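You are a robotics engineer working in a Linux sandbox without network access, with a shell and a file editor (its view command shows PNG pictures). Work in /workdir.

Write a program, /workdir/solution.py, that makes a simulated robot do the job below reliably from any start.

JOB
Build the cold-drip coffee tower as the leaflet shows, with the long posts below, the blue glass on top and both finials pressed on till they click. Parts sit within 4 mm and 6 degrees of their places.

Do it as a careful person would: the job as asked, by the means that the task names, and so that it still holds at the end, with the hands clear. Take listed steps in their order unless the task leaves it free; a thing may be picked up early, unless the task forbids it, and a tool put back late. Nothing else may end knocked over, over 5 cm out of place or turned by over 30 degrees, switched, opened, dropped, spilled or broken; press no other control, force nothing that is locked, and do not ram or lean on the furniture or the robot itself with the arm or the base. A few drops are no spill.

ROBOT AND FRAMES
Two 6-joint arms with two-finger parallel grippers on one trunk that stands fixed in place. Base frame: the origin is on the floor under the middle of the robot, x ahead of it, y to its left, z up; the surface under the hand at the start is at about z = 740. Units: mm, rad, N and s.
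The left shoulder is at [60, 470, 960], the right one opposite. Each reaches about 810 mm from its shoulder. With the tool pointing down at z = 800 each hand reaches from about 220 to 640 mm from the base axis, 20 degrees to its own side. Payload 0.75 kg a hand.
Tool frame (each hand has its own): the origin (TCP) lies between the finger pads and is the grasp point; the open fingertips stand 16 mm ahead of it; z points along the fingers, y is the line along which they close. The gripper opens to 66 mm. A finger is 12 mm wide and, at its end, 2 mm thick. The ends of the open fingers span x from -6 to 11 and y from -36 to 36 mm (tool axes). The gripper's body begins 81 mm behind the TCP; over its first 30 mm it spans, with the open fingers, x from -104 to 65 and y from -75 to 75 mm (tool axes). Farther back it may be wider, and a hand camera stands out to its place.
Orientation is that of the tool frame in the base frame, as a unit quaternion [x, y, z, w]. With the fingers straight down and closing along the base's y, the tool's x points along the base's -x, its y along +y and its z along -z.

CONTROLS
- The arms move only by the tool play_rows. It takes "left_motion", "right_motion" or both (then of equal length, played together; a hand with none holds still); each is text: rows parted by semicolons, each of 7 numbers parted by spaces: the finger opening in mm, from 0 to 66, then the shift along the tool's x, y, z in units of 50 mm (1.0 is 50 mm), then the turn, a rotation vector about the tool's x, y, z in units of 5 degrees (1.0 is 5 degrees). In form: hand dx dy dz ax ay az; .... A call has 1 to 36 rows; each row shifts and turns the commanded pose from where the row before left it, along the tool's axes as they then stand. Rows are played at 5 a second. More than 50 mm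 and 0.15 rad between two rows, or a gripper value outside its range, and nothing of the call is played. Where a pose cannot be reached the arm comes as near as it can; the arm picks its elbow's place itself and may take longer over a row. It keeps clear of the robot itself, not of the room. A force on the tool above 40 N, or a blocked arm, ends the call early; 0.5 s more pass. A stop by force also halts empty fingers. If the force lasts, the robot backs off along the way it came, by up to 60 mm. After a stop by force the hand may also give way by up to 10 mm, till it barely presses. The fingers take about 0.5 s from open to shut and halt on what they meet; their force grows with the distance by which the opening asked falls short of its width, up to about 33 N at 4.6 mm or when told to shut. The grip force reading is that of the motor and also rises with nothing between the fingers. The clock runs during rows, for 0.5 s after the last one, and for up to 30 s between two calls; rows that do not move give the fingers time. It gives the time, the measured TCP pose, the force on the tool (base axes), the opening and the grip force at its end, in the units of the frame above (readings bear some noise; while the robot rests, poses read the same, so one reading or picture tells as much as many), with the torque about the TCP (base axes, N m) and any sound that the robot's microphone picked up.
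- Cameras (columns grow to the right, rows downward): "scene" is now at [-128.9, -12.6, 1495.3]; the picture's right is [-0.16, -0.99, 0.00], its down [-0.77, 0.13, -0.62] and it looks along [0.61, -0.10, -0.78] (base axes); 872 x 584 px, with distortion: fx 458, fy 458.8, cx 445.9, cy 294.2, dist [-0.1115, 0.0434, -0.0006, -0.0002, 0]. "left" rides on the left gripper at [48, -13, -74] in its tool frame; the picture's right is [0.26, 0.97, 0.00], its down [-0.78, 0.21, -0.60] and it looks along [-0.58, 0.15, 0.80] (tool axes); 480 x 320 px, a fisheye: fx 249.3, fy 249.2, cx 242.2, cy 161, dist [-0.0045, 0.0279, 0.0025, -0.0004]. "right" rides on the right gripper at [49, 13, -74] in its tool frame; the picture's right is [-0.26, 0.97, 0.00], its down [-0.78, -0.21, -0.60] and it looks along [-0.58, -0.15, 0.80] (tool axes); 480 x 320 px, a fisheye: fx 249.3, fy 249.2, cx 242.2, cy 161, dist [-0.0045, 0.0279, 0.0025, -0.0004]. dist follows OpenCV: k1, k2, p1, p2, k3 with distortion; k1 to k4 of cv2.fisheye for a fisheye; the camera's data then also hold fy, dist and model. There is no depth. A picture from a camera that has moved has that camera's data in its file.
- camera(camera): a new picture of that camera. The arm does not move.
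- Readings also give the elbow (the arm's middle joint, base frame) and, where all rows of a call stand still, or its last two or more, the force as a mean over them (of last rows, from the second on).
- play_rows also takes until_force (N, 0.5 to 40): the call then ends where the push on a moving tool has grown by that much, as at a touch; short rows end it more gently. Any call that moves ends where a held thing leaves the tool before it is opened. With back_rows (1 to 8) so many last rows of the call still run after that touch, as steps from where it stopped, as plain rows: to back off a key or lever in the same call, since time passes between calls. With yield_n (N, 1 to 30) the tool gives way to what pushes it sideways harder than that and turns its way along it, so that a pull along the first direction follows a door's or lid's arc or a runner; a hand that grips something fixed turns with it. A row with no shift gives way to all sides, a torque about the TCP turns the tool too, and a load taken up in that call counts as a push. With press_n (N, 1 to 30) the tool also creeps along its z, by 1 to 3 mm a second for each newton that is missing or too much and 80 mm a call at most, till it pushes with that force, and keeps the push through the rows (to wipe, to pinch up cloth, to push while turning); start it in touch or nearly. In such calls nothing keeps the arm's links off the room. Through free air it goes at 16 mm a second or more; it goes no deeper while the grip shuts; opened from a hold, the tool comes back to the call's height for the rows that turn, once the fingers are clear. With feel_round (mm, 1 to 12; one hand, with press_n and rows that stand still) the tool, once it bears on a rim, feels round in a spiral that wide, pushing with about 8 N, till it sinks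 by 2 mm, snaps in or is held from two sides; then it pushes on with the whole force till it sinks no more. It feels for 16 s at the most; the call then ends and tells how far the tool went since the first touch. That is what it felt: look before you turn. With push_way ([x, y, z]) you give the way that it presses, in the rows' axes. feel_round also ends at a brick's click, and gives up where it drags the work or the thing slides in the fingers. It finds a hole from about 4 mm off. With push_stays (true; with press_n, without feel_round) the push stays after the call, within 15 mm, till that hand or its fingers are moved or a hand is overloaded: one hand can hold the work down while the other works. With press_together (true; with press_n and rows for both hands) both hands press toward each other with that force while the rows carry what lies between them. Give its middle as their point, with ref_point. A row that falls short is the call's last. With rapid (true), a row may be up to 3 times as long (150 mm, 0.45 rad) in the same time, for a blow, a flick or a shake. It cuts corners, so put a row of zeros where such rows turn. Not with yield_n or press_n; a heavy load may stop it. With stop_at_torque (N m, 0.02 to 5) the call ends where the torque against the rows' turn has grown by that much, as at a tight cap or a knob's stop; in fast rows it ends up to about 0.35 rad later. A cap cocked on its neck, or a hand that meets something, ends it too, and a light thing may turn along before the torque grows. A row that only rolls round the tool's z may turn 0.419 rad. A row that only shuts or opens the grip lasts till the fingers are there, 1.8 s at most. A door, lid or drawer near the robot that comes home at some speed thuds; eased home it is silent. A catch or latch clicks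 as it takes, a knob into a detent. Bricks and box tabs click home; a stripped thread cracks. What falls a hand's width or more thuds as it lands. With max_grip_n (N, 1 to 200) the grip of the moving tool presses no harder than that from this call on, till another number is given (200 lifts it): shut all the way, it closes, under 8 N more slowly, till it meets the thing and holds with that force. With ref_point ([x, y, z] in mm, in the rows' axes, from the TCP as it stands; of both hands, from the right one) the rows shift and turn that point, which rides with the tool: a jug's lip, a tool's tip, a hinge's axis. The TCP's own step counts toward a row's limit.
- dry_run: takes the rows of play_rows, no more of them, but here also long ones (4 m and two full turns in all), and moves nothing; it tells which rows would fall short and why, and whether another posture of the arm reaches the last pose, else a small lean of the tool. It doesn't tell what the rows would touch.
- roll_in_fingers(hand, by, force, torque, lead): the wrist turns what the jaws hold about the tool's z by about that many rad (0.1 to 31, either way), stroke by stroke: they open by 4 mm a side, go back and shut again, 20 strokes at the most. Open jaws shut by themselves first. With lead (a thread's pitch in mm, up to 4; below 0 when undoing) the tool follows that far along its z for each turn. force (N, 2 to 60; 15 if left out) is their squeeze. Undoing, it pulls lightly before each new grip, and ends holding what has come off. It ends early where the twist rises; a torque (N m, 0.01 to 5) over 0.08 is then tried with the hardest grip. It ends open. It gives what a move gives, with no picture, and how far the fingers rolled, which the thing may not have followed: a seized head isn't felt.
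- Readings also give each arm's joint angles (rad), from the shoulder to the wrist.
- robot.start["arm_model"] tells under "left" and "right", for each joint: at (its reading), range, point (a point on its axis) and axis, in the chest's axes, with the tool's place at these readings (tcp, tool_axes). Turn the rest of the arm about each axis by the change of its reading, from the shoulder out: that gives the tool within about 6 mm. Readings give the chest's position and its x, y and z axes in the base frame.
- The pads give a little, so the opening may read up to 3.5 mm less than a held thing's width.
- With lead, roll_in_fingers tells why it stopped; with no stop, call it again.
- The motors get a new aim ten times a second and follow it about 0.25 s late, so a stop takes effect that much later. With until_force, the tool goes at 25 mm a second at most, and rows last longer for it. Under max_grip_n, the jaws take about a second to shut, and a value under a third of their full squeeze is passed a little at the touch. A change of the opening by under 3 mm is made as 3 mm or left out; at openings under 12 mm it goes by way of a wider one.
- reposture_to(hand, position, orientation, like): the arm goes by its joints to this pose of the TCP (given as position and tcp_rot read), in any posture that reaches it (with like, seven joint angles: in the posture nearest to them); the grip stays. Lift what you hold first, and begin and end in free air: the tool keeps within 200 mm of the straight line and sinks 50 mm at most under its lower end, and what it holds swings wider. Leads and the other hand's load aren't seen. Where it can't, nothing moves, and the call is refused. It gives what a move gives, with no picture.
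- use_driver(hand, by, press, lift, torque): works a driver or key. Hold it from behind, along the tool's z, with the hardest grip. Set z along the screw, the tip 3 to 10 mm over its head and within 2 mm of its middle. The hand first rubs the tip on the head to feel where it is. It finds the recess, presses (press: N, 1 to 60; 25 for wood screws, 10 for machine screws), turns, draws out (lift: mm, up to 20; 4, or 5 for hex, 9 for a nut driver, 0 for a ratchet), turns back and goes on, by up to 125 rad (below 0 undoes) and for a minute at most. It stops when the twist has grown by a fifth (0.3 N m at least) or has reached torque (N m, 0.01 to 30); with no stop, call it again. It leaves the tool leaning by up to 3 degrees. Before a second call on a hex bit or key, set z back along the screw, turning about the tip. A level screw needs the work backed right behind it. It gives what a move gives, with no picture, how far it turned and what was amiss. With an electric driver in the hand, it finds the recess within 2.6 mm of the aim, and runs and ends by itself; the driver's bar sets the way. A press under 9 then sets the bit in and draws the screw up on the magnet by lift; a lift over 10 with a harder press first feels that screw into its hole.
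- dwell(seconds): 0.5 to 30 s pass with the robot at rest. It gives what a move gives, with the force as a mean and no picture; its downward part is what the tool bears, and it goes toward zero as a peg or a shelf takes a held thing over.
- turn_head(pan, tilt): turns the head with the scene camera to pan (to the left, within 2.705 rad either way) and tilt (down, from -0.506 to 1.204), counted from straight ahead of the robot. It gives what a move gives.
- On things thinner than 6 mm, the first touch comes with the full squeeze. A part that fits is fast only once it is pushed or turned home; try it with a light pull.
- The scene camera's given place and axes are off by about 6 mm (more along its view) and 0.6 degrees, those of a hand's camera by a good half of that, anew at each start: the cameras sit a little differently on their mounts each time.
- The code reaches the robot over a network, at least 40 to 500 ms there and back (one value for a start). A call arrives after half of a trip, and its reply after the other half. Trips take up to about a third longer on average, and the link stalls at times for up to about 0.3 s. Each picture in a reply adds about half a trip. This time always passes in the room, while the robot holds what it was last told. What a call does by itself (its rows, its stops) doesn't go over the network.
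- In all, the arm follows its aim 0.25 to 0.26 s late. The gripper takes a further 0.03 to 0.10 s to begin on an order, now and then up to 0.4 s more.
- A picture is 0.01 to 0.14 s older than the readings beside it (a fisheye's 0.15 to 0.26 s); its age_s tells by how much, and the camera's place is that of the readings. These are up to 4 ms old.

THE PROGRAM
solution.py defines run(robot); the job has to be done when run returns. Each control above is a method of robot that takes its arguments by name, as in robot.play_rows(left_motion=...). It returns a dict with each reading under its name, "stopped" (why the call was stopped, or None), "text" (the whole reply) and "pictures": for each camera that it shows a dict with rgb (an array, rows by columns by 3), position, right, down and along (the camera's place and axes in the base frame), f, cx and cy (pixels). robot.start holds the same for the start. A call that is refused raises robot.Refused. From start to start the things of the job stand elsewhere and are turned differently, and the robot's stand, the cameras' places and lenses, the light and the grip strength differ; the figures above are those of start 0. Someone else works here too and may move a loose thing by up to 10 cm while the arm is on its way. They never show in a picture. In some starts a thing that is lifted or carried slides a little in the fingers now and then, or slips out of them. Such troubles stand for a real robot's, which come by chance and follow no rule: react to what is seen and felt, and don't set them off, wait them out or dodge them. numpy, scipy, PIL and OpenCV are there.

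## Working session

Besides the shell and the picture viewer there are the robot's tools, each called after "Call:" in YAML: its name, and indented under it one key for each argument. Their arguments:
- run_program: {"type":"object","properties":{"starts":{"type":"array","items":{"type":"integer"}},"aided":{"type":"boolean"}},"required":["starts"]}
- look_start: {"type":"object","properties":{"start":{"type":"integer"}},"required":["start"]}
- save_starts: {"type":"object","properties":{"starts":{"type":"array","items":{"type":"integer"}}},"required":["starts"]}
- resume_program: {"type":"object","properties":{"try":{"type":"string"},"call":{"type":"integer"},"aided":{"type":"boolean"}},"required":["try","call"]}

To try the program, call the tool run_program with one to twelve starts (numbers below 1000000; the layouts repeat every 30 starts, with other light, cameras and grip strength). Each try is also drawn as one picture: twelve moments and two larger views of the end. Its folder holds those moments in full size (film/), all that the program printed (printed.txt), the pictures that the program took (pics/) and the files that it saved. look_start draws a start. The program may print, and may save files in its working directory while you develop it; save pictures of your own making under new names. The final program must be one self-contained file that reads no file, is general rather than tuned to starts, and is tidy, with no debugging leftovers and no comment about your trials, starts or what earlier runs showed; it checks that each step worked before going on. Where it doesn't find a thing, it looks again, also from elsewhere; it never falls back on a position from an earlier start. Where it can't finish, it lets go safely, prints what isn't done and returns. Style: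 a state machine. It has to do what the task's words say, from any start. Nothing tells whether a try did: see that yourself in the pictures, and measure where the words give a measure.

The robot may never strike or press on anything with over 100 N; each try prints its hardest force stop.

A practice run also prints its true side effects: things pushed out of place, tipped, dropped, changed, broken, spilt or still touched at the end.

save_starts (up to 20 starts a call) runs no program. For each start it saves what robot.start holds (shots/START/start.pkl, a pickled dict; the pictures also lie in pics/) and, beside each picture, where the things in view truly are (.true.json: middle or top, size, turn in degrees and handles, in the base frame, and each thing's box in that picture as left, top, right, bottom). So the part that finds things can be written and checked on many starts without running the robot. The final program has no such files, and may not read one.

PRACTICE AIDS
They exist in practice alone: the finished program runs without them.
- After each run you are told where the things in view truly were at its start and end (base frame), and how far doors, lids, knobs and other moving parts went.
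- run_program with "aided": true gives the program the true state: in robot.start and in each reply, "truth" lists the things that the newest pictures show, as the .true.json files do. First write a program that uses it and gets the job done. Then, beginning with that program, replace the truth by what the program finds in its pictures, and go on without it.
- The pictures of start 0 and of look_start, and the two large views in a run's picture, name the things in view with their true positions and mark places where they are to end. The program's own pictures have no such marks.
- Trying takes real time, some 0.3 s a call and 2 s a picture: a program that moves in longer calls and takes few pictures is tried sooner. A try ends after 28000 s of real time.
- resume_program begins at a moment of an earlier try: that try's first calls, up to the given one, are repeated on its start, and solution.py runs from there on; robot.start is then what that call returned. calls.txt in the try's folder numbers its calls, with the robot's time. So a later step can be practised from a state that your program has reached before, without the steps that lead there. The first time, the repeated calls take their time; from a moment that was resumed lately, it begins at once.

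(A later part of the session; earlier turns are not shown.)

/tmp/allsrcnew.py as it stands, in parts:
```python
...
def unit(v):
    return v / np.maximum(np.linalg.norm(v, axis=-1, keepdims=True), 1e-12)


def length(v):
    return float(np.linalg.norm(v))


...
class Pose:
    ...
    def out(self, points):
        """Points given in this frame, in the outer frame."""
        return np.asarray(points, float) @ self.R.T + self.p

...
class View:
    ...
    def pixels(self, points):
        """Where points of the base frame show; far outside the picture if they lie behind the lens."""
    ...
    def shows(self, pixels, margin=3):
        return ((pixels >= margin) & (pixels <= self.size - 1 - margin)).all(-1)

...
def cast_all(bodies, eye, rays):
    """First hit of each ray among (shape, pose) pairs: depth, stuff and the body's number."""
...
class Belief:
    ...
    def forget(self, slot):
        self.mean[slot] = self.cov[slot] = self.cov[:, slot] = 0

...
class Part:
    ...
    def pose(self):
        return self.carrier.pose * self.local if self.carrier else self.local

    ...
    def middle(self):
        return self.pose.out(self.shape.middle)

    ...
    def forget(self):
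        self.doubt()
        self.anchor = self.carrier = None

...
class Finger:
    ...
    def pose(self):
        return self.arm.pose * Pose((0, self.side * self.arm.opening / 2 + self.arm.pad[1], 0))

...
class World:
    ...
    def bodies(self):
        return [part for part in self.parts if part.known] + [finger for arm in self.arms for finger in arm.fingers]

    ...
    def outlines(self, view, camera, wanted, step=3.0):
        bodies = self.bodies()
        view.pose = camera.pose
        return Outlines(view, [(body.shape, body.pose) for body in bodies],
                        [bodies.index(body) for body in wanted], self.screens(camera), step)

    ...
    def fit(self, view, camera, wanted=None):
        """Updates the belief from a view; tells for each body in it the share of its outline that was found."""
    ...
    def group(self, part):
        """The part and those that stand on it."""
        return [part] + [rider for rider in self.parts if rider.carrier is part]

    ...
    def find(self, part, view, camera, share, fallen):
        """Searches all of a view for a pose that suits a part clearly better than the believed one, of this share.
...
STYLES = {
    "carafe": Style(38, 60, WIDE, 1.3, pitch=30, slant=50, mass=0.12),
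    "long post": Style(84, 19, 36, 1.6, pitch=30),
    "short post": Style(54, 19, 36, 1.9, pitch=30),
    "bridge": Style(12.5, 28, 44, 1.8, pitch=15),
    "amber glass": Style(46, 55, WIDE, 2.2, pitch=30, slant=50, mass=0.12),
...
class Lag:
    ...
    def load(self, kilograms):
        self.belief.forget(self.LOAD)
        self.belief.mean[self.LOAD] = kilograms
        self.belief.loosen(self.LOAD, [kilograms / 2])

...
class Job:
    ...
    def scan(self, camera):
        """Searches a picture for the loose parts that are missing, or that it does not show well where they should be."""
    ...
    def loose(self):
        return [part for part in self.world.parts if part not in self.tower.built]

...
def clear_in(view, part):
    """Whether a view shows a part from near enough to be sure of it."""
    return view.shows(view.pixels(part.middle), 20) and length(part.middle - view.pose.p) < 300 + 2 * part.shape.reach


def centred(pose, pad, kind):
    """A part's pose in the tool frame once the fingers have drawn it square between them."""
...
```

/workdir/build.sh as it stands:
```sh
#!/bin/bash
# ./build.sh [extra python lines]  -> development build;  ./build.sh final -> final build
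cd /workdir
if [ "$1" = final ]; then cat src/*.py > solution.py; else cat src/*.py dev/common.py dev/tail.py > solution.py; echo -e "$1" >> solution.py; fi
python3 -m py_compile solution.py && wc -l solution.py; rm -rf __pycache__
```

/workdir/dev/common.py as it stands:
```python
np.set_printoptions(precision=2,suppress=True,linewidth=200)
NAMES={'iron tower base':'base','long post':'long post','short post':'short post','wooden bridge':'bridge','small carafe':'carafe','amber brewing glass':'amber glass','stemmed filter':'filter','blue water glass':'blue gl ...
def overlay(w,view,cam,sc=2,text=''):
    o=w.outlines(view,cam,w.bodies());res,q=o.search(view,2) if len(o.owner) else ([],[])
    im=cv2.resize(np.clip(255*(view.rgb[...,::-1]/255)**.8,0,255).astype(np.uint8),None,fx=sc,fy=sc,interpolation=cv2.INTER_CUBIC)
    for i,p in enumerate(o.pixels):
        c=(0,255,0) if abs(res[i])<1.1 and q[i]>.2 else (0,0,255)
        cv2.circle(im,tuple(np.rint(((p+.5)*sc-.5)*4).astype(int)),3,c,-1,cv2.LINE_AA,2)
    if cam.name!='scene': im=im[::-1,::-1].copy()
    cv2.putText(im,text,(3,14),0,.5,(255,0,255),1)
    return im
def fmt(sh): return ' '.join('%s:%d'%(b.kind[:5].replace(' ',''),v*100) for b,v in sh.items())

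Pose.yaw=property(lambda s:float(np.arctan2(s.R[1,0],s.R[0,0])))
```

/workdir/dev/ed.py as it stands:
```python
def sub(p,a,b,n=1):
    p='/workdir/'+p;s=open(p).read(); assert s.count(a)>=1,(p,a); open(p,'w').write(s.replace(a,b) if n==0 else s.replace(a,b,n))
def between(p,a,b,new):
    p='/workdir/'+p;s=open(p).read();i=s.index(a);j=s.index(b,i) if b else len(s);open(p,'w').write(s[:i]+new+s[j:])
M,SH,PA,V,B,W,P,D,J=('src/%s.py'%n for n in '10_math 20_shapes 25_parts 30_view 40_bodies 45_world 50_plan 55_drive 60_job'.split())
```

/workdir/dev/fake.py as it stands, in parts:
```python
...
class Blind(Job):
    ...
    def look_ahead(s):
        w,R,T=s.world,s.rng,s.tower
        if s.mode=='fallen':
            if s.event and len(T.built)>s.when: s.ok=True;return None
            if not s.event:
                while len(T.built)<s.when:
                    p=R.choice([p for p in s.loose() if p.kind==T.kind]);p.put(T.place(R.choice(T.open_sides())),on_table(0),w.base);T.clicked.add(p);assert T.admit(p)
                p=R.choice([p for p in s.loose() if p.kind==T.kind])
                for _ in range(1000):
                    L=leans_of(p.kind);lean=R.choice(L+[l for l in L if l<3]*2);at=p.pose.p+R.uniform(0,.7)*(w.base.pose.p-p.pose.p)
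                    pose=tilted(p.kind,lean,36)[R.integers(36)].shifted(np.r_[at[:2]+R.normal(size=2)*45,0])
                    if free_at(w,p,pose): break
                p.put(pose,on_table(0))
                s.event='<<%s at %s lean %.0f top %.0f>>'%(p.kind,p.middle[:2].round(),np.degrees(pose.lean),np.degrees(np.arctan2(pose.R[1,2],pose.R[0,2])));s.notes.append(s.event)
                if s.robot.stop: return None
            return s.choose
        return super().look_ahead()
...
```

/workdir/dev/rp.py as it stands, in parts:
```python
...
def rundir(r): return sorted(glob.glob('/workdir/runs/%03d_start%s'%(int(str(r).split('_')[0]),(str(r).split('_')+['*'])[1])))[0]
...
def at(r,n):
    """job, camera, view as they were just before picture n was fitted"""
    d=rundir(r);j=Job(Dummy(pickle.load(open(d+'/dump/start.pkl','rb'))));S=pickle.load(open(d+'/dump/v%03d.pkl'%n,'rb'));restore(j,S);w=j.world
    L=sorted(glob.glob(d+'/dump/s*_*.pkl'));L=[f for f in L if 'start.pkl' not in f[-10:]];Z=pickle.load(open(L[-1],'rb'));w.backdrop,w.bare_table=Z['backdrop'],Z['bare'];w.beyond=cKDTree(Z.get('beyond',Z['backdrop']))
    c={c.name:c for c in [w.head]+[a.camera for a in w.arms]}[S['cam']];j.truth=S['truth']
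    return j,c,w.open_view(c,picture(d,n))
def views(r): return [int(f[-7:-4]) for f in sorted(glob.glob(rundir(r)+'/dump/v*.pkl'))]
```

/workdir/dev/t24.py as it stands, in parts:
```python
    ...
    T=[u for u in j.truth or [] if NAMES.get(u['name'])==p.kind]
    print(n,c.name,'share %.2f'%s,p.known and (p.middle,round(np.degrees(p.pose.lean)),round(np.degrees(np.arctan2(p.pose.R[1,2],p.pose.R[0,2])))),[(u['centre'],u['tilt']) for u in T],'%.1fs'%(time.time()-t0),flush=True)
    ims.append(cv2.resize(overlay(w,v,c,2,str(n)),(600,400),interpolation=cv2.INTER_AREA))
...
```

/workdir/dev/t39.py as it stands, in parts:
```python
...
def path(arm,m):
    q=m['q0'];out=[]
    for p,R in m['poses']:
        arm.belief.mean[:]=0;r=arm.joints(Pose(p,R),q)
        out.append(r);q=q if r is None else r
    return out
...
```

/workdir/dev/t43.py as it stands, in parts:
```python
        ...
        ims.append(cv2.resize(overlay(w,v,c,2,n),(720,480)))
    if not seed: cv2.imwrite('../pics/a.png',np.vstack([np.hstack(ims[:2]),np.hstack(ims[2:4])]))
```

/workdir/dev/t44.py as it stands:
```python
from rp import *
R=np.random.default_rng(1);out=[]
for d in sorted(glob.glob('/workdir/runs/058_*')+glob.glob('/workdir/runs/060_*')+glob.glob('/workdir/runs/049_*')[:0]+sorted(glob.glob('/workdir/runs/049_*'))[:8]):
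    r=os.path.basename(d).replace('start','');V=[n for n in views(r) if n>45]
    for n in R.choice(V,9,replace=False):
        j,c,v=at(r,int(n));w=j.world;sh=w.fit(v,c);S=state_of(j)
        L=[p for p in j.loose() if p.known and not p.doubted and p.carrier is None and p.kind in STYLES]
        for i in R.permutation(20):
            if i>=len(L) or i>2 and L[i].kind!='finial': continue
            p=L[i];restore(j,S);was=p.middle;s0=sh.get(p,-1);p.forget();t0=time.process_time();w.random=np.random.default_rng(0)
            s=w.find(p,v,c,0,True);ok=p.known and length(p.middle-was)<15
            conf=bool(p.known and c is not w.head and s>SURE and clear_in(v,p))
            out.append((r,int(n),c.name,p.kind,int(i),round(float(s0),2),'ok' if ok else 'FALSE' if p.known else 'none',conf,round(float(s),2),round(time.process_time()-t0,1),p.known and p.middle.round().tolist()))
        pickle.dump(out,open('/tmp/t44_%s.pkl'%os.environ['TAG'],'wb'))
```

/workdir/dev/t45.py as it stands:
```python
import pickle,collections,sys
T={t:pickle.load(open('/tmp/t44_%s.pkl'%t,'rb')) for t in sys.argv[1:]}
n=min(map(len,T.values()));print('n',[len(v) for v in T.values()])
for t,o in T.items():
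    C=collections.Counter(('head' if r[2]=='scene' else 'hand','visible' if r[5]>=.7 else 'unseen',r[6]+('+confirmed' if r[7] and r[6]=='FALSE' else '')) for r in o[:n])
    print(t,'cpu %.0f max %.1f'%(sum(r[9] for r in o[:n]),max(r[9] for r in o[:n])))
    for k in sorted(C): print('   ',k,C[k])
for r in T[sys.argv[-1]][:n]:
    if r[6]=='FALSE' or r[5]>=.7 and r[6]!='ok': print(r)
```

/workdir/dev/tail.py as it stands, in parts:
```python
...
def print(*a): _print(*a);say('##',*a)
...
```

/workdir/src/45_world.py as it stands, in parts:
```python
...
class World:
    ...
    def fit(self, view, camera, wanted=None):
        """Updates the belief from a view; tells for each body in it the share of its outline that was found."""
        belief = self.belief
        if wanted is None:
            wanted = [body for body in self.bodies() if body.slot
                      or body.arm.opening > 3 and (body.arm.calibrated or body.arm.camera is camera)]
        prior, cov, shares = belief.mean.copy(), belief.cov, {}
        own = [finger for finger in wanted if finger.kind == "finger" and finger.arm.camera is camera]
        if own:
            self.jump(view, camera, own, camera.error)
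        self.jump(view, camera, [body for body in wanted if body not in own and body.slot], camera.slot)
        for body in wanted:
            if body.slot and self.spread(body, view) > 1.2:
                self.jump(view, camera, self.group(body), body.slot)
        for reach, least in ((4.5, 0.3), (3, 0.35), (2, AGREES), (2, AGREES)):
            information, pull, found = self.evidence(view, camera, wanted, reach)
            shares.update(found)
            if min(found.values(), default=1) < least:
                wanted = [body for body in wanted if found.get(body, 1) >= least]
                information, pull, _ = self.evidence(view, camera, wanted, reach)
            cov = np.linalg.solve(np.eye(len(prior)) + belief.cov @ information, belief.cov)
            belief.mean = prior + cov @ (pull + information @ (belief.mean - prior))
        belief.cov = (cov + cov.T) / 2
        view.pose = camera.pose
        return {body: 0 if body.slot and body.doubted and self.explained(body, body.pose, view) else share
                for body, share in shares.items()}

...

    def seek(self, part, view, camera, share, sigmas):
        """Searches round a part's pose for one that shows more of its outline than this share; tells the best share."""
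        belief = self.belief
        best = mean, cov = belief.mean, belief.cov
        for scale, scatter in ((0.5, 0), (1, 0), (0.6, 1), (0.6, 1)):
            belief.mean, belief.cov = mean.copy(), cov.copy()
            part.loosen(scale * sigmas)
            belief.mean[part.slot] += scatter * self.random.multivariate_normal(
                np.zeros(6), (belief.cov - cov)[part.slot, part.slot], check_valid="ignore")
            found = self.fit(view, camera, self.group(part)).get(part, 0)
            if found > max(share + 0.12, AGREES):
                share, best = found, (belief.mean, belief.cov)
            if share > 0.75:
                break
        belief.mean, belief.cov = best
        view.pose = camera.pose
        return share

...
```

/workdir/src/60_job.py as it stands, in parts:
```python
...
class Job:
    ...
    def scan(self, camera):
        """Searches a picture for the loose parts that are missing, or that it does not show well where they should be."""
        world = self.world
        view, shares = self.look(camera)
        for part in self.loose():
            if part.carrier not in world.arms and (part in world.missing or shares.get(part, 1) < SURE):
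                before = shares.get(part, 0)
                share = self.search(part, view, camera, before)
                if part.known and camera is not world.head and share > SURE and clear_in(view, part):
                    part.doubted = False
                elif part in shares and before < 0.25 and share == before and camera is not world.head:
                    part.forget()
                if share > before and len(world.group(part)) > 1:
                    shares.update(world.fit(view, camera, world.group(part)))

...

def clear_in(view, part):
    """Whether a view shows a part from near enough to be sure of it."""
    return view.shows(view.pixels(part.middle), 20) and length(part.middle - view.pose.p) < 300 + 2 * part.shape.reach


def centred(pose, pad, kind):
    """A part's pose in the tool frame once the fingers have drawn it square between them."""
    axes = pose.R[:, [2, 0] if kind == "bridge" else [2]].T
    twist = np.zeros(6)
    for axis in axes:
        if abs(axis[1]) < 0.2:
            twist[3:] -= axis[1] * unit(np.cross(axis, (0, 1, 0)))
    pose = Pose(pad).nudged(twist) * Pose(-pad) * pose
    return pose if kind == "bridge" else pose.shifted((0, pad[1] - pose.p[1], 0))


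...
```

```bash
cd /workdir/dev && export OMP_NUM_THREADS=1 && cat > t46.py <<'E'
from rp import *
import ast
ims=[]
for r,n,i in ast.literal_eval(sys.argv[1]):
    j,c,v=at(r,n);w=j.world;sh=w.fit(v,c)
    L=[p for p in j.loose() if p.known and not p.doubted and p.carrier is None and p.kind in STYLES];p=L[i];was=p.middle;p.forget();w.random=np.random.default_rng(0)
    s=w.find(p,v,c,0,True);im=overlay(w,v,c,1.5 if c.name!='scene' else 1,'%s %d %s'%(r,n,p.kind))
    if p.known:
        px=v.pixels(p.middle)*(1.5 if c.name!='scene' else 1)
        if c.name!='scene': px=np.array(im.shape[1::-1])-px
        cv2.circle(im,tuple(px.astype(int)),28,(255,0,255),1)
        o=w.outlines(v,c,[p]);print(r,n,p.kind,was.round(),p.middle.round(),'lean %.0f'%np.degrees(p.pose.lean),'share %.2f'%s,'points',len(o.owner))
    ims.append(cv2.resize(im,(720,480)))
while len(ims)%2: ims.append(ims[0]*0)
cv2.imwrite('../pics/a.png',np.vstack([np.hstack(ims[i:i+2]) for i in range(0,len(ims),2)]))
E
python3 t46.py "[('049_62',142,4),('049_64',150,3),('049_66',364,0),('058_86',339,0),('058_88',263,3),('058_89',209,4)]"
```

```text
049_62 142 finial [ 250. -174.  752.] [539.  -4. 769.] lean 177 share 0.81 points 48
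049_64 150 finial [ 329. -212.  752.] [290. 216. 752.] lean 74 share 0.86 points 41
049_66 364 blue glass [ 646. -256.  780.] [ 770. -220.  770.] lean 63 share 0.85 points 37
058_86 339 blue glass [ 577. -454.  780.] [ 593. -461.  776.] lean 2 share 0.91 points 41
058_88 263 finial [219.  37. 752.] [ 503. -249.  754.] lean 58 share 0.86 points 31
058_89 209 finial [ 569. -263.  752.] [ 578. -108.  752.] lean 74 share 1.00 points 37
```

View /workdir/pics/a.png

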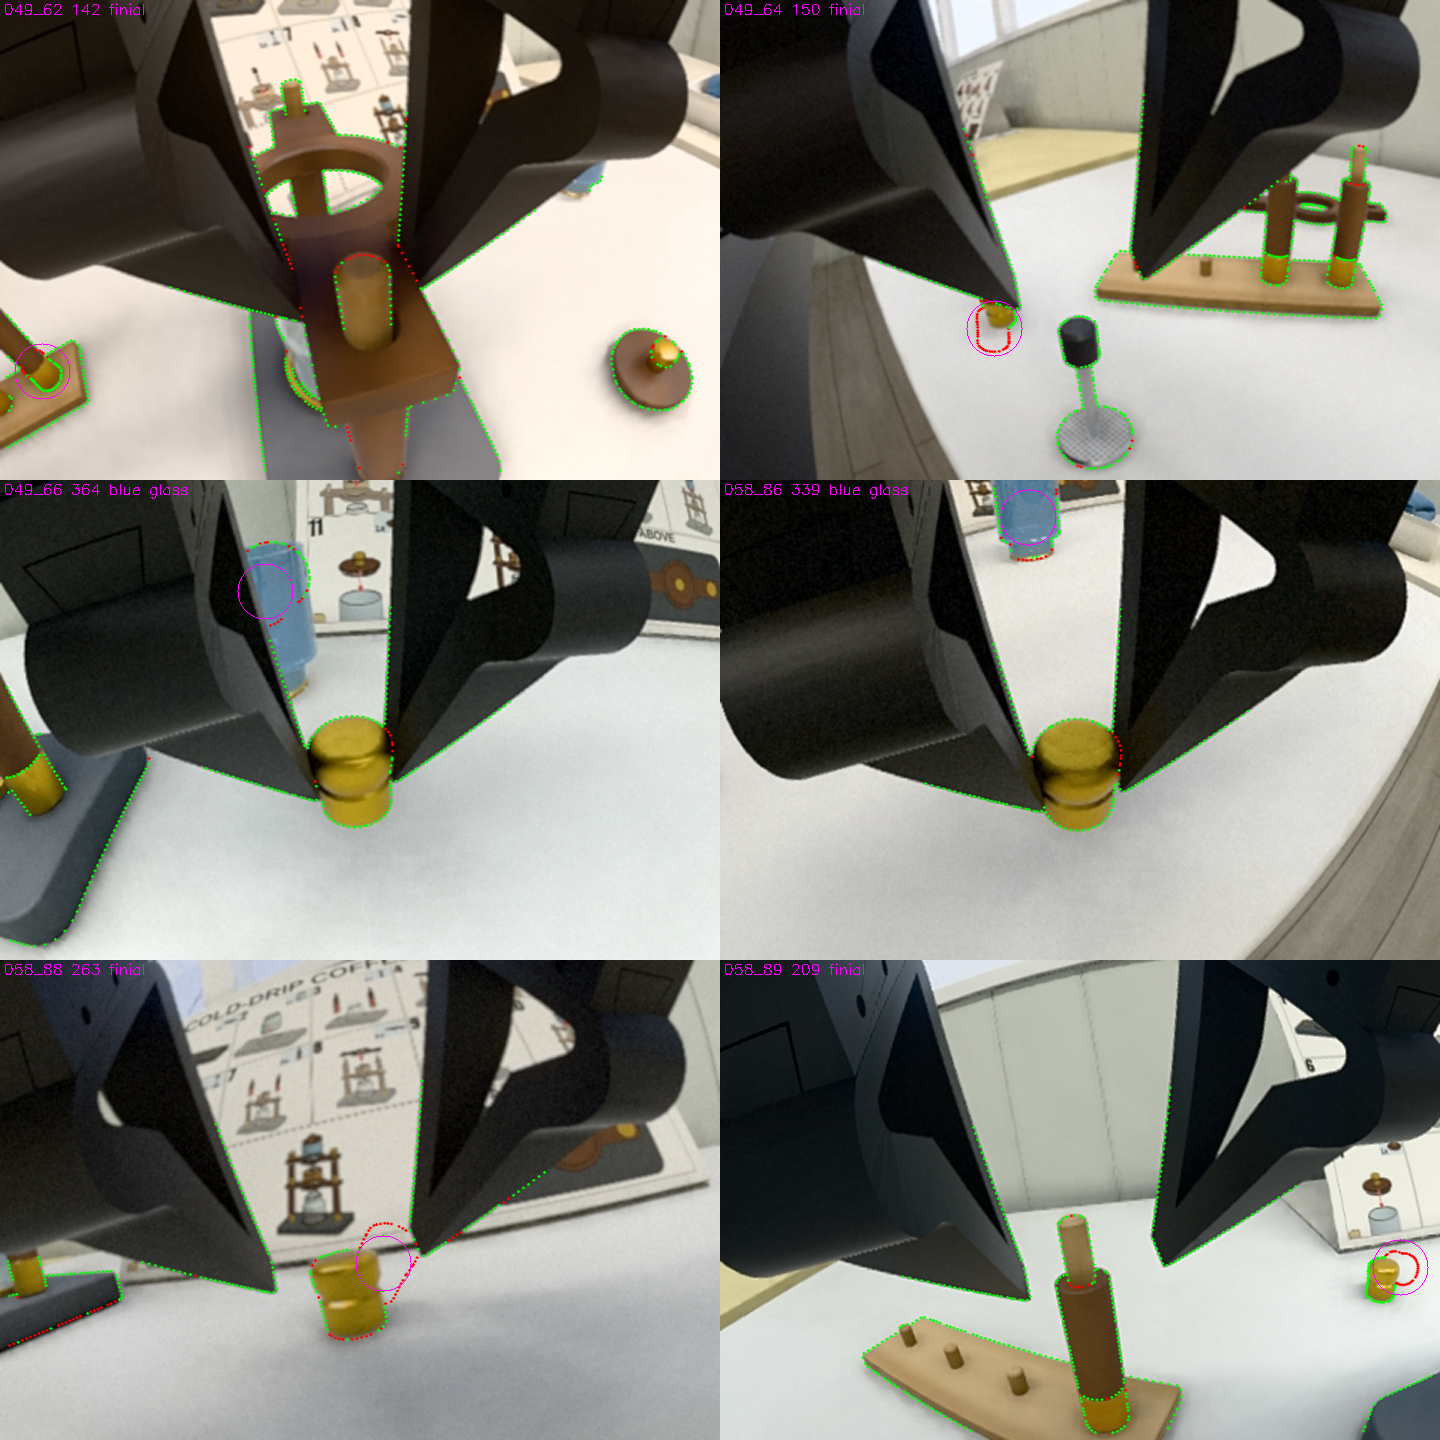

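```bash
cd /workdir/dev && export OMP_NUM_THREADS=1 && cat > e60.py <<'E'
from ed import *
sub(W,'''            shares.update(found)
''','''            shares = {body: share for body, share in shares.items() if body not in wanted} | found
''')
sub(W,'''    def seek(self, part,''','''    def clear_in(self, view, part):
        """Whether a view shows a part from near enough, and enough of it, to be sure of it."""
        eye, skin = view.pose.p, part.pose.out(part.shape.skin)
        others = [(body.shape, body.pose) for body in self.bodies() if body not in self.group(part)]
        own, other = (cast_all(bodies, eye, unit(skin - eye))[0] for bodies in ([(part.shape, part.pose)], others))
        return (view.shows(view.pixels(part.middle), 20) and length(part.middle - eye) < 300 + 2 * part.shape.reach
                and (part.carrier is not None or (view.shows(view.pixels(skin)) & (own <= other)).mean() > 0.6))

    def seek(self, part,''')
between(J,'def clear_in(view, part):','def centred(','')
sub(J,'and clear_in(view, part)','and world.clear_in(view, part)')
E
python3 e60.py; sed -i 's/and clear_in(v,p)/and w.clear_in(v,p)/' t44.py; grep -n "clear_in" ../src/*.py
cat > t47.py <<'E'
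from rp import *
# every comb look of past runs: would a part that was confirmed before still be confirmed?
n_=bad=0
for d in sorted(glob.glob('/workdir/runs/0[3-6]*')):
    if not os.path.exists(d+'/dump/start.pkl') or int(os.path.basename(d)[:3])<40: continue
    r=os.path.basename(d).replace('start','');V=views(r)
    if not V or V[0]>10: continue
    for f in sorted(glob.glob(d+'/dump/s*_comb.pkl')):
        n=min((v for v in V if v>int(os.path.basename(f)[1:4])),default=None)
        try:
            j,c,v=at(r,n);nx=pickle.load(open(d+'/dump/v%03d.pkl'%V[V.index(n)+1],'rb'))
        except Exception as e: continue
        w=j.world;M=w.missing
        if c is w.head: continue
        j.snap=lambda cam:v;j.scan(c)
        for p in M:
            old=not nx['doubted'][w.parts.index(p)];n_+=old
            if old==p.doubted: print(r,n,p.kind,'old confirmed',old,'new',not p.doubted,p.known and (p.middle.round(),round(np.degrees(p.pose.lean))),flush=True)
print('old confirmations',n_)
E
(TAG=new2 timeout 3000 python3 t44.py > /tmp/new2.txt 2>&1 &); TAG=x timeout 570 python3 t47.py
```

```text
../src/45_world.py:208:    def clear_in(self, view, part):
../src/60_job.py:450:                if part.known and camera is not world.head and share > SURE and world.clear_in(view, part):
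041_16 246 short post old confirmed False new True (array([526.,  87., 808.]), 0)
041_16 255 short post old confirmed False new True (array([527.,  88., 808.]), 0)
041_16 258 short post old confirmed False new True (array([526.,  87., 808.]), 0)
041_16 267 short post old confirmed False new True (array([527.,  87., 808.]), 0)
041_21 138 bridge old confirmed True new False (array([413., 189., 746.]), 0)
041_22 263 short post old confirmed True new False False
041_22 269 short post old confirmed False new True (array([476., -16., 756.]), 83)
041_23 164 filter old confirmed False new True (array([ 630., -250.,  750.]), 98)
041_28 140 finial old confirmed True new False (array([ 483., -258.,  752.]), 0)
047_38 46 finial old confirmed True new False False
047_38 269 finial old confirmed True new False False
old confirmations 67
```

```bash
cd /workdir/dev && export OMP_NUM_THREADS=1 && cat > t48.py <<'E'
from rp import *
import ast
ims=[]
for r,n in ast.literal_eval(sys.argv[1]):
    j,c,v=at(r,n);w=j.world;M=w.missing;V=views(r);nx=pickle.load(open(rundir(r)+'/dump/v%03d.pkl'%V[V.index(n)+1],'rb'))
    print(r,n,[(p.kind,p.known and p.middle.round(),'then',nx['parts'][w.parts.index(p)][0] and nx['parts'][w.parts.index(p)][0][0].round()) for p in M],'eye',c.pose.p.round())
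    j.snap=lambda cam:v;j.scan(c)
    ims.append(cv2.resize(overlay(w,v,c,1.5,'%s %d'%(r,n)),(720,480)))
while len(ims)%2: ims.append(ims[0]*0)
cv2.imwrite('../pics/a.png',np.vstack([np.hstack(ims[i:i+2]) for i in range(0,len(ims),2)]))
E
TAG=x python3 t48.py "[('041_21',138),('041_22',263),('041_28',140),('047_38',46),('047_38',269)]"
```

```text
041_21 138 [('bridge', False, 'then', None), ('bridge', array([413., 189., 746.]), 'then', array([415., 190., 740.]))] eye [326. 394. 967.]
041_22 263 [('short post', False, 'then', array([519.,  -5., 794.]))] eye [ 432. -272. 1029.]
041_28 140 [('amber glass', array([ 464., -223.,  767.]), 'then', array([ 448., -203.,  768.])), ('finial', array([ 479., -250.,  752.]), 'then', array([ 488., -258.,  740.]))] eye [ 389. -254.  952.]
047_38 46 [('finial', array([465.,  89., 762.]), 'then', array([446.,  90., 774.]))] eye [ 353. -136.  943.]
047_38 269 [('finial', False, 'then', array([479., -54., 784.]))] eye [472. 126. 922.]
```

View /workdir/pics/a.png

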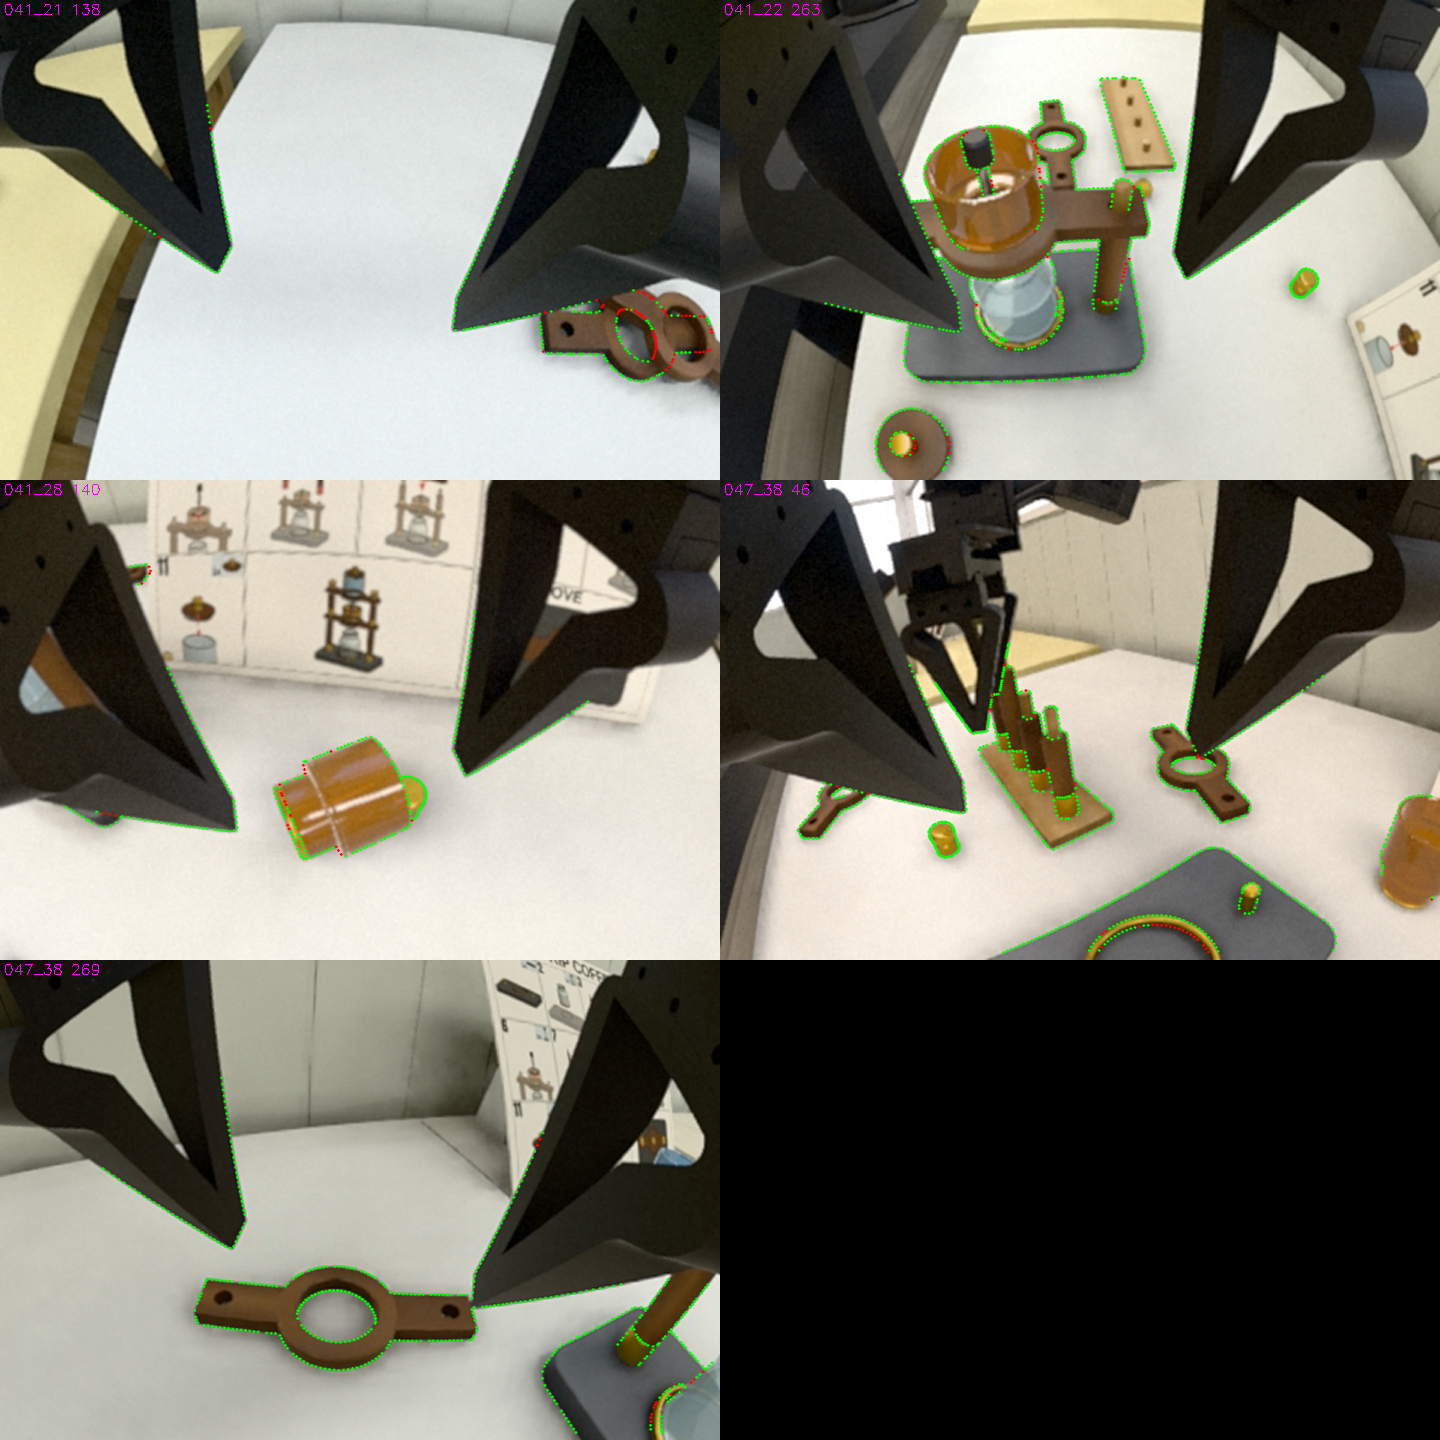

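```bash
cd /workdir/dev && while pgrep -f t44.py >/dev/null; do sleep 10; done; cat /tmp/new2.txt; python3 t45.py new2 | grep -v "'none', False" | cut -c1-130
```

```text
Still running in the background as job /tmp/bash_jobs.1000/fb974732cf75 (pid 14089).
```

```bash
cat /tmp/bash_jobs.1000/fb974732cf75/stdout; cd /workdir && ./build.sh ""
```

```text
n [566]
new2 cpu 1337 max 42.5
    ('hand', 'unseen', 'FALSE') 2
    ('hand', 'unseen', 'FALSE+confirmed') 2
    ('hand', 'unseen', 'none') 350
    ('hand', 'visible', 'FALSE') 16
    ('hand', 'visible', 'FALSE+confirmed') 1
    ('hand', 'visible', 'none') 34
    ('hand', 'visible', 'ok') 125
    ('head', 'unseen', 'none') 4
    ('head', 'visible', 'none') 2
    ('head', 'visible', 'ok') 30
('049_60', 58, 'left', 'blue glass', 2, 1.0, 'FALSE', False, 0.93, 2.6, [506.0, -583.0, 775.0])
('049_61', 109, 'right', 'blue glass', 1, 1.0, 'FALSE', False, 0.75, 2.8, [601.0, -79.0, 765.0])
('049_62', 80, 'left', 'blue glass', 2, 0.96, 'FALSE', False, 0.76, 5.1, [500.0, -516.0, 780.0])
('049_62', 134, 'left', 'amber glass', 2, 1.0, 'FALSE', False, 1.0, 0.6, [544.0, -342.0, 762.0])
('049_62', 238, 'left', 'blue glass', 1, 0.95, 'FALSE', False, 0.93, 3.0, [524.0, -608.0, 763.0])
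('049_62', 142, 'right', 'finial', 4, -1.0, 'FALSE', True, 0.81, 1.2, [539.0, -4.0, 769.0])
('049_62', 142, 'right', 'finial', 5, -1.0, 'FALSE', True, 0.81, 1.2, [539.0, -4.0, 769.0])
('049_65', 53, 'right', 'blue glass', 2, 0.8, 'FALSE', False, 0.95, 2.5, [549.0, -162.0, 768.0])
('049_65', 296, 'left', 'blue glass', 0, 0.65, 'FALSE', False, 0.89, 4.0, [532.0, -182.0, 770.0])
('049_66', 364, 'right', 'blue glass', 0, 0.92, 'FALSE', False, 0.85, 3.4, [770.0, -220.0, 770.0])
('049_67', 239, 'left', 'finial', 3, 1.0, 'FALSE', False, 1.0, 0.1, [469.0, -265.0, 745.0])
('058_86', 288, 'right', 'finial', 3, -1.0, 'FALSE', False, 0.8, 1.4, [782.0, 374.0, 750.0])
('058_86', 339, 'right', 'blue glass', 0, 0.98, 'FALSE', True, 0.91, 3.5, [593.0, -461.0, 776.0])
('058_88', 215, 'left', 'finial', 3, 1.0, 'FALSE', False, 1.0, 0.3, [479.0, -259.0, 748.0])
('058_89', 119, 'right', 'amber glass', 2, 0.96, 'FALSE', False, 0.88, 9.1, [573.0, -194.0, 754.0])
('058_89', 171, 'left', 'blue glass', 1, 0.88, 'FALSE', False, 0.96, 2.5, [459.0, -459.0, 773.0])
('058_90', 272, 'left', 'blue glass', 0, 0.98, 'FALSE', False, 0.97, 4.0, [522.0, -561.0, 772.0])
('058_90', 159, 'left', 'blue glass', 1, 1.0, 'FALSE', False, 1.0, 0.2, [520.0, -582.0, 771.0])
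('058_90', 57, 'left', 'blue glass', 2, 0.95, 'FALSE', False, 0.98, 1.7, [522.0, -563.0, 775.0])
('060_98', 186, 'left', 'blue glass', 1, 0.94, 'FALSE', False, 0.95, 1.3, [622.0, -371.0, 769.0])
('060_98', 218, 'left', 'blue glass', 1, 1.0, 'FALSE', False, 0.96, 1.9, [590.0, -323.0, 775.0])
2492 solution.py
```

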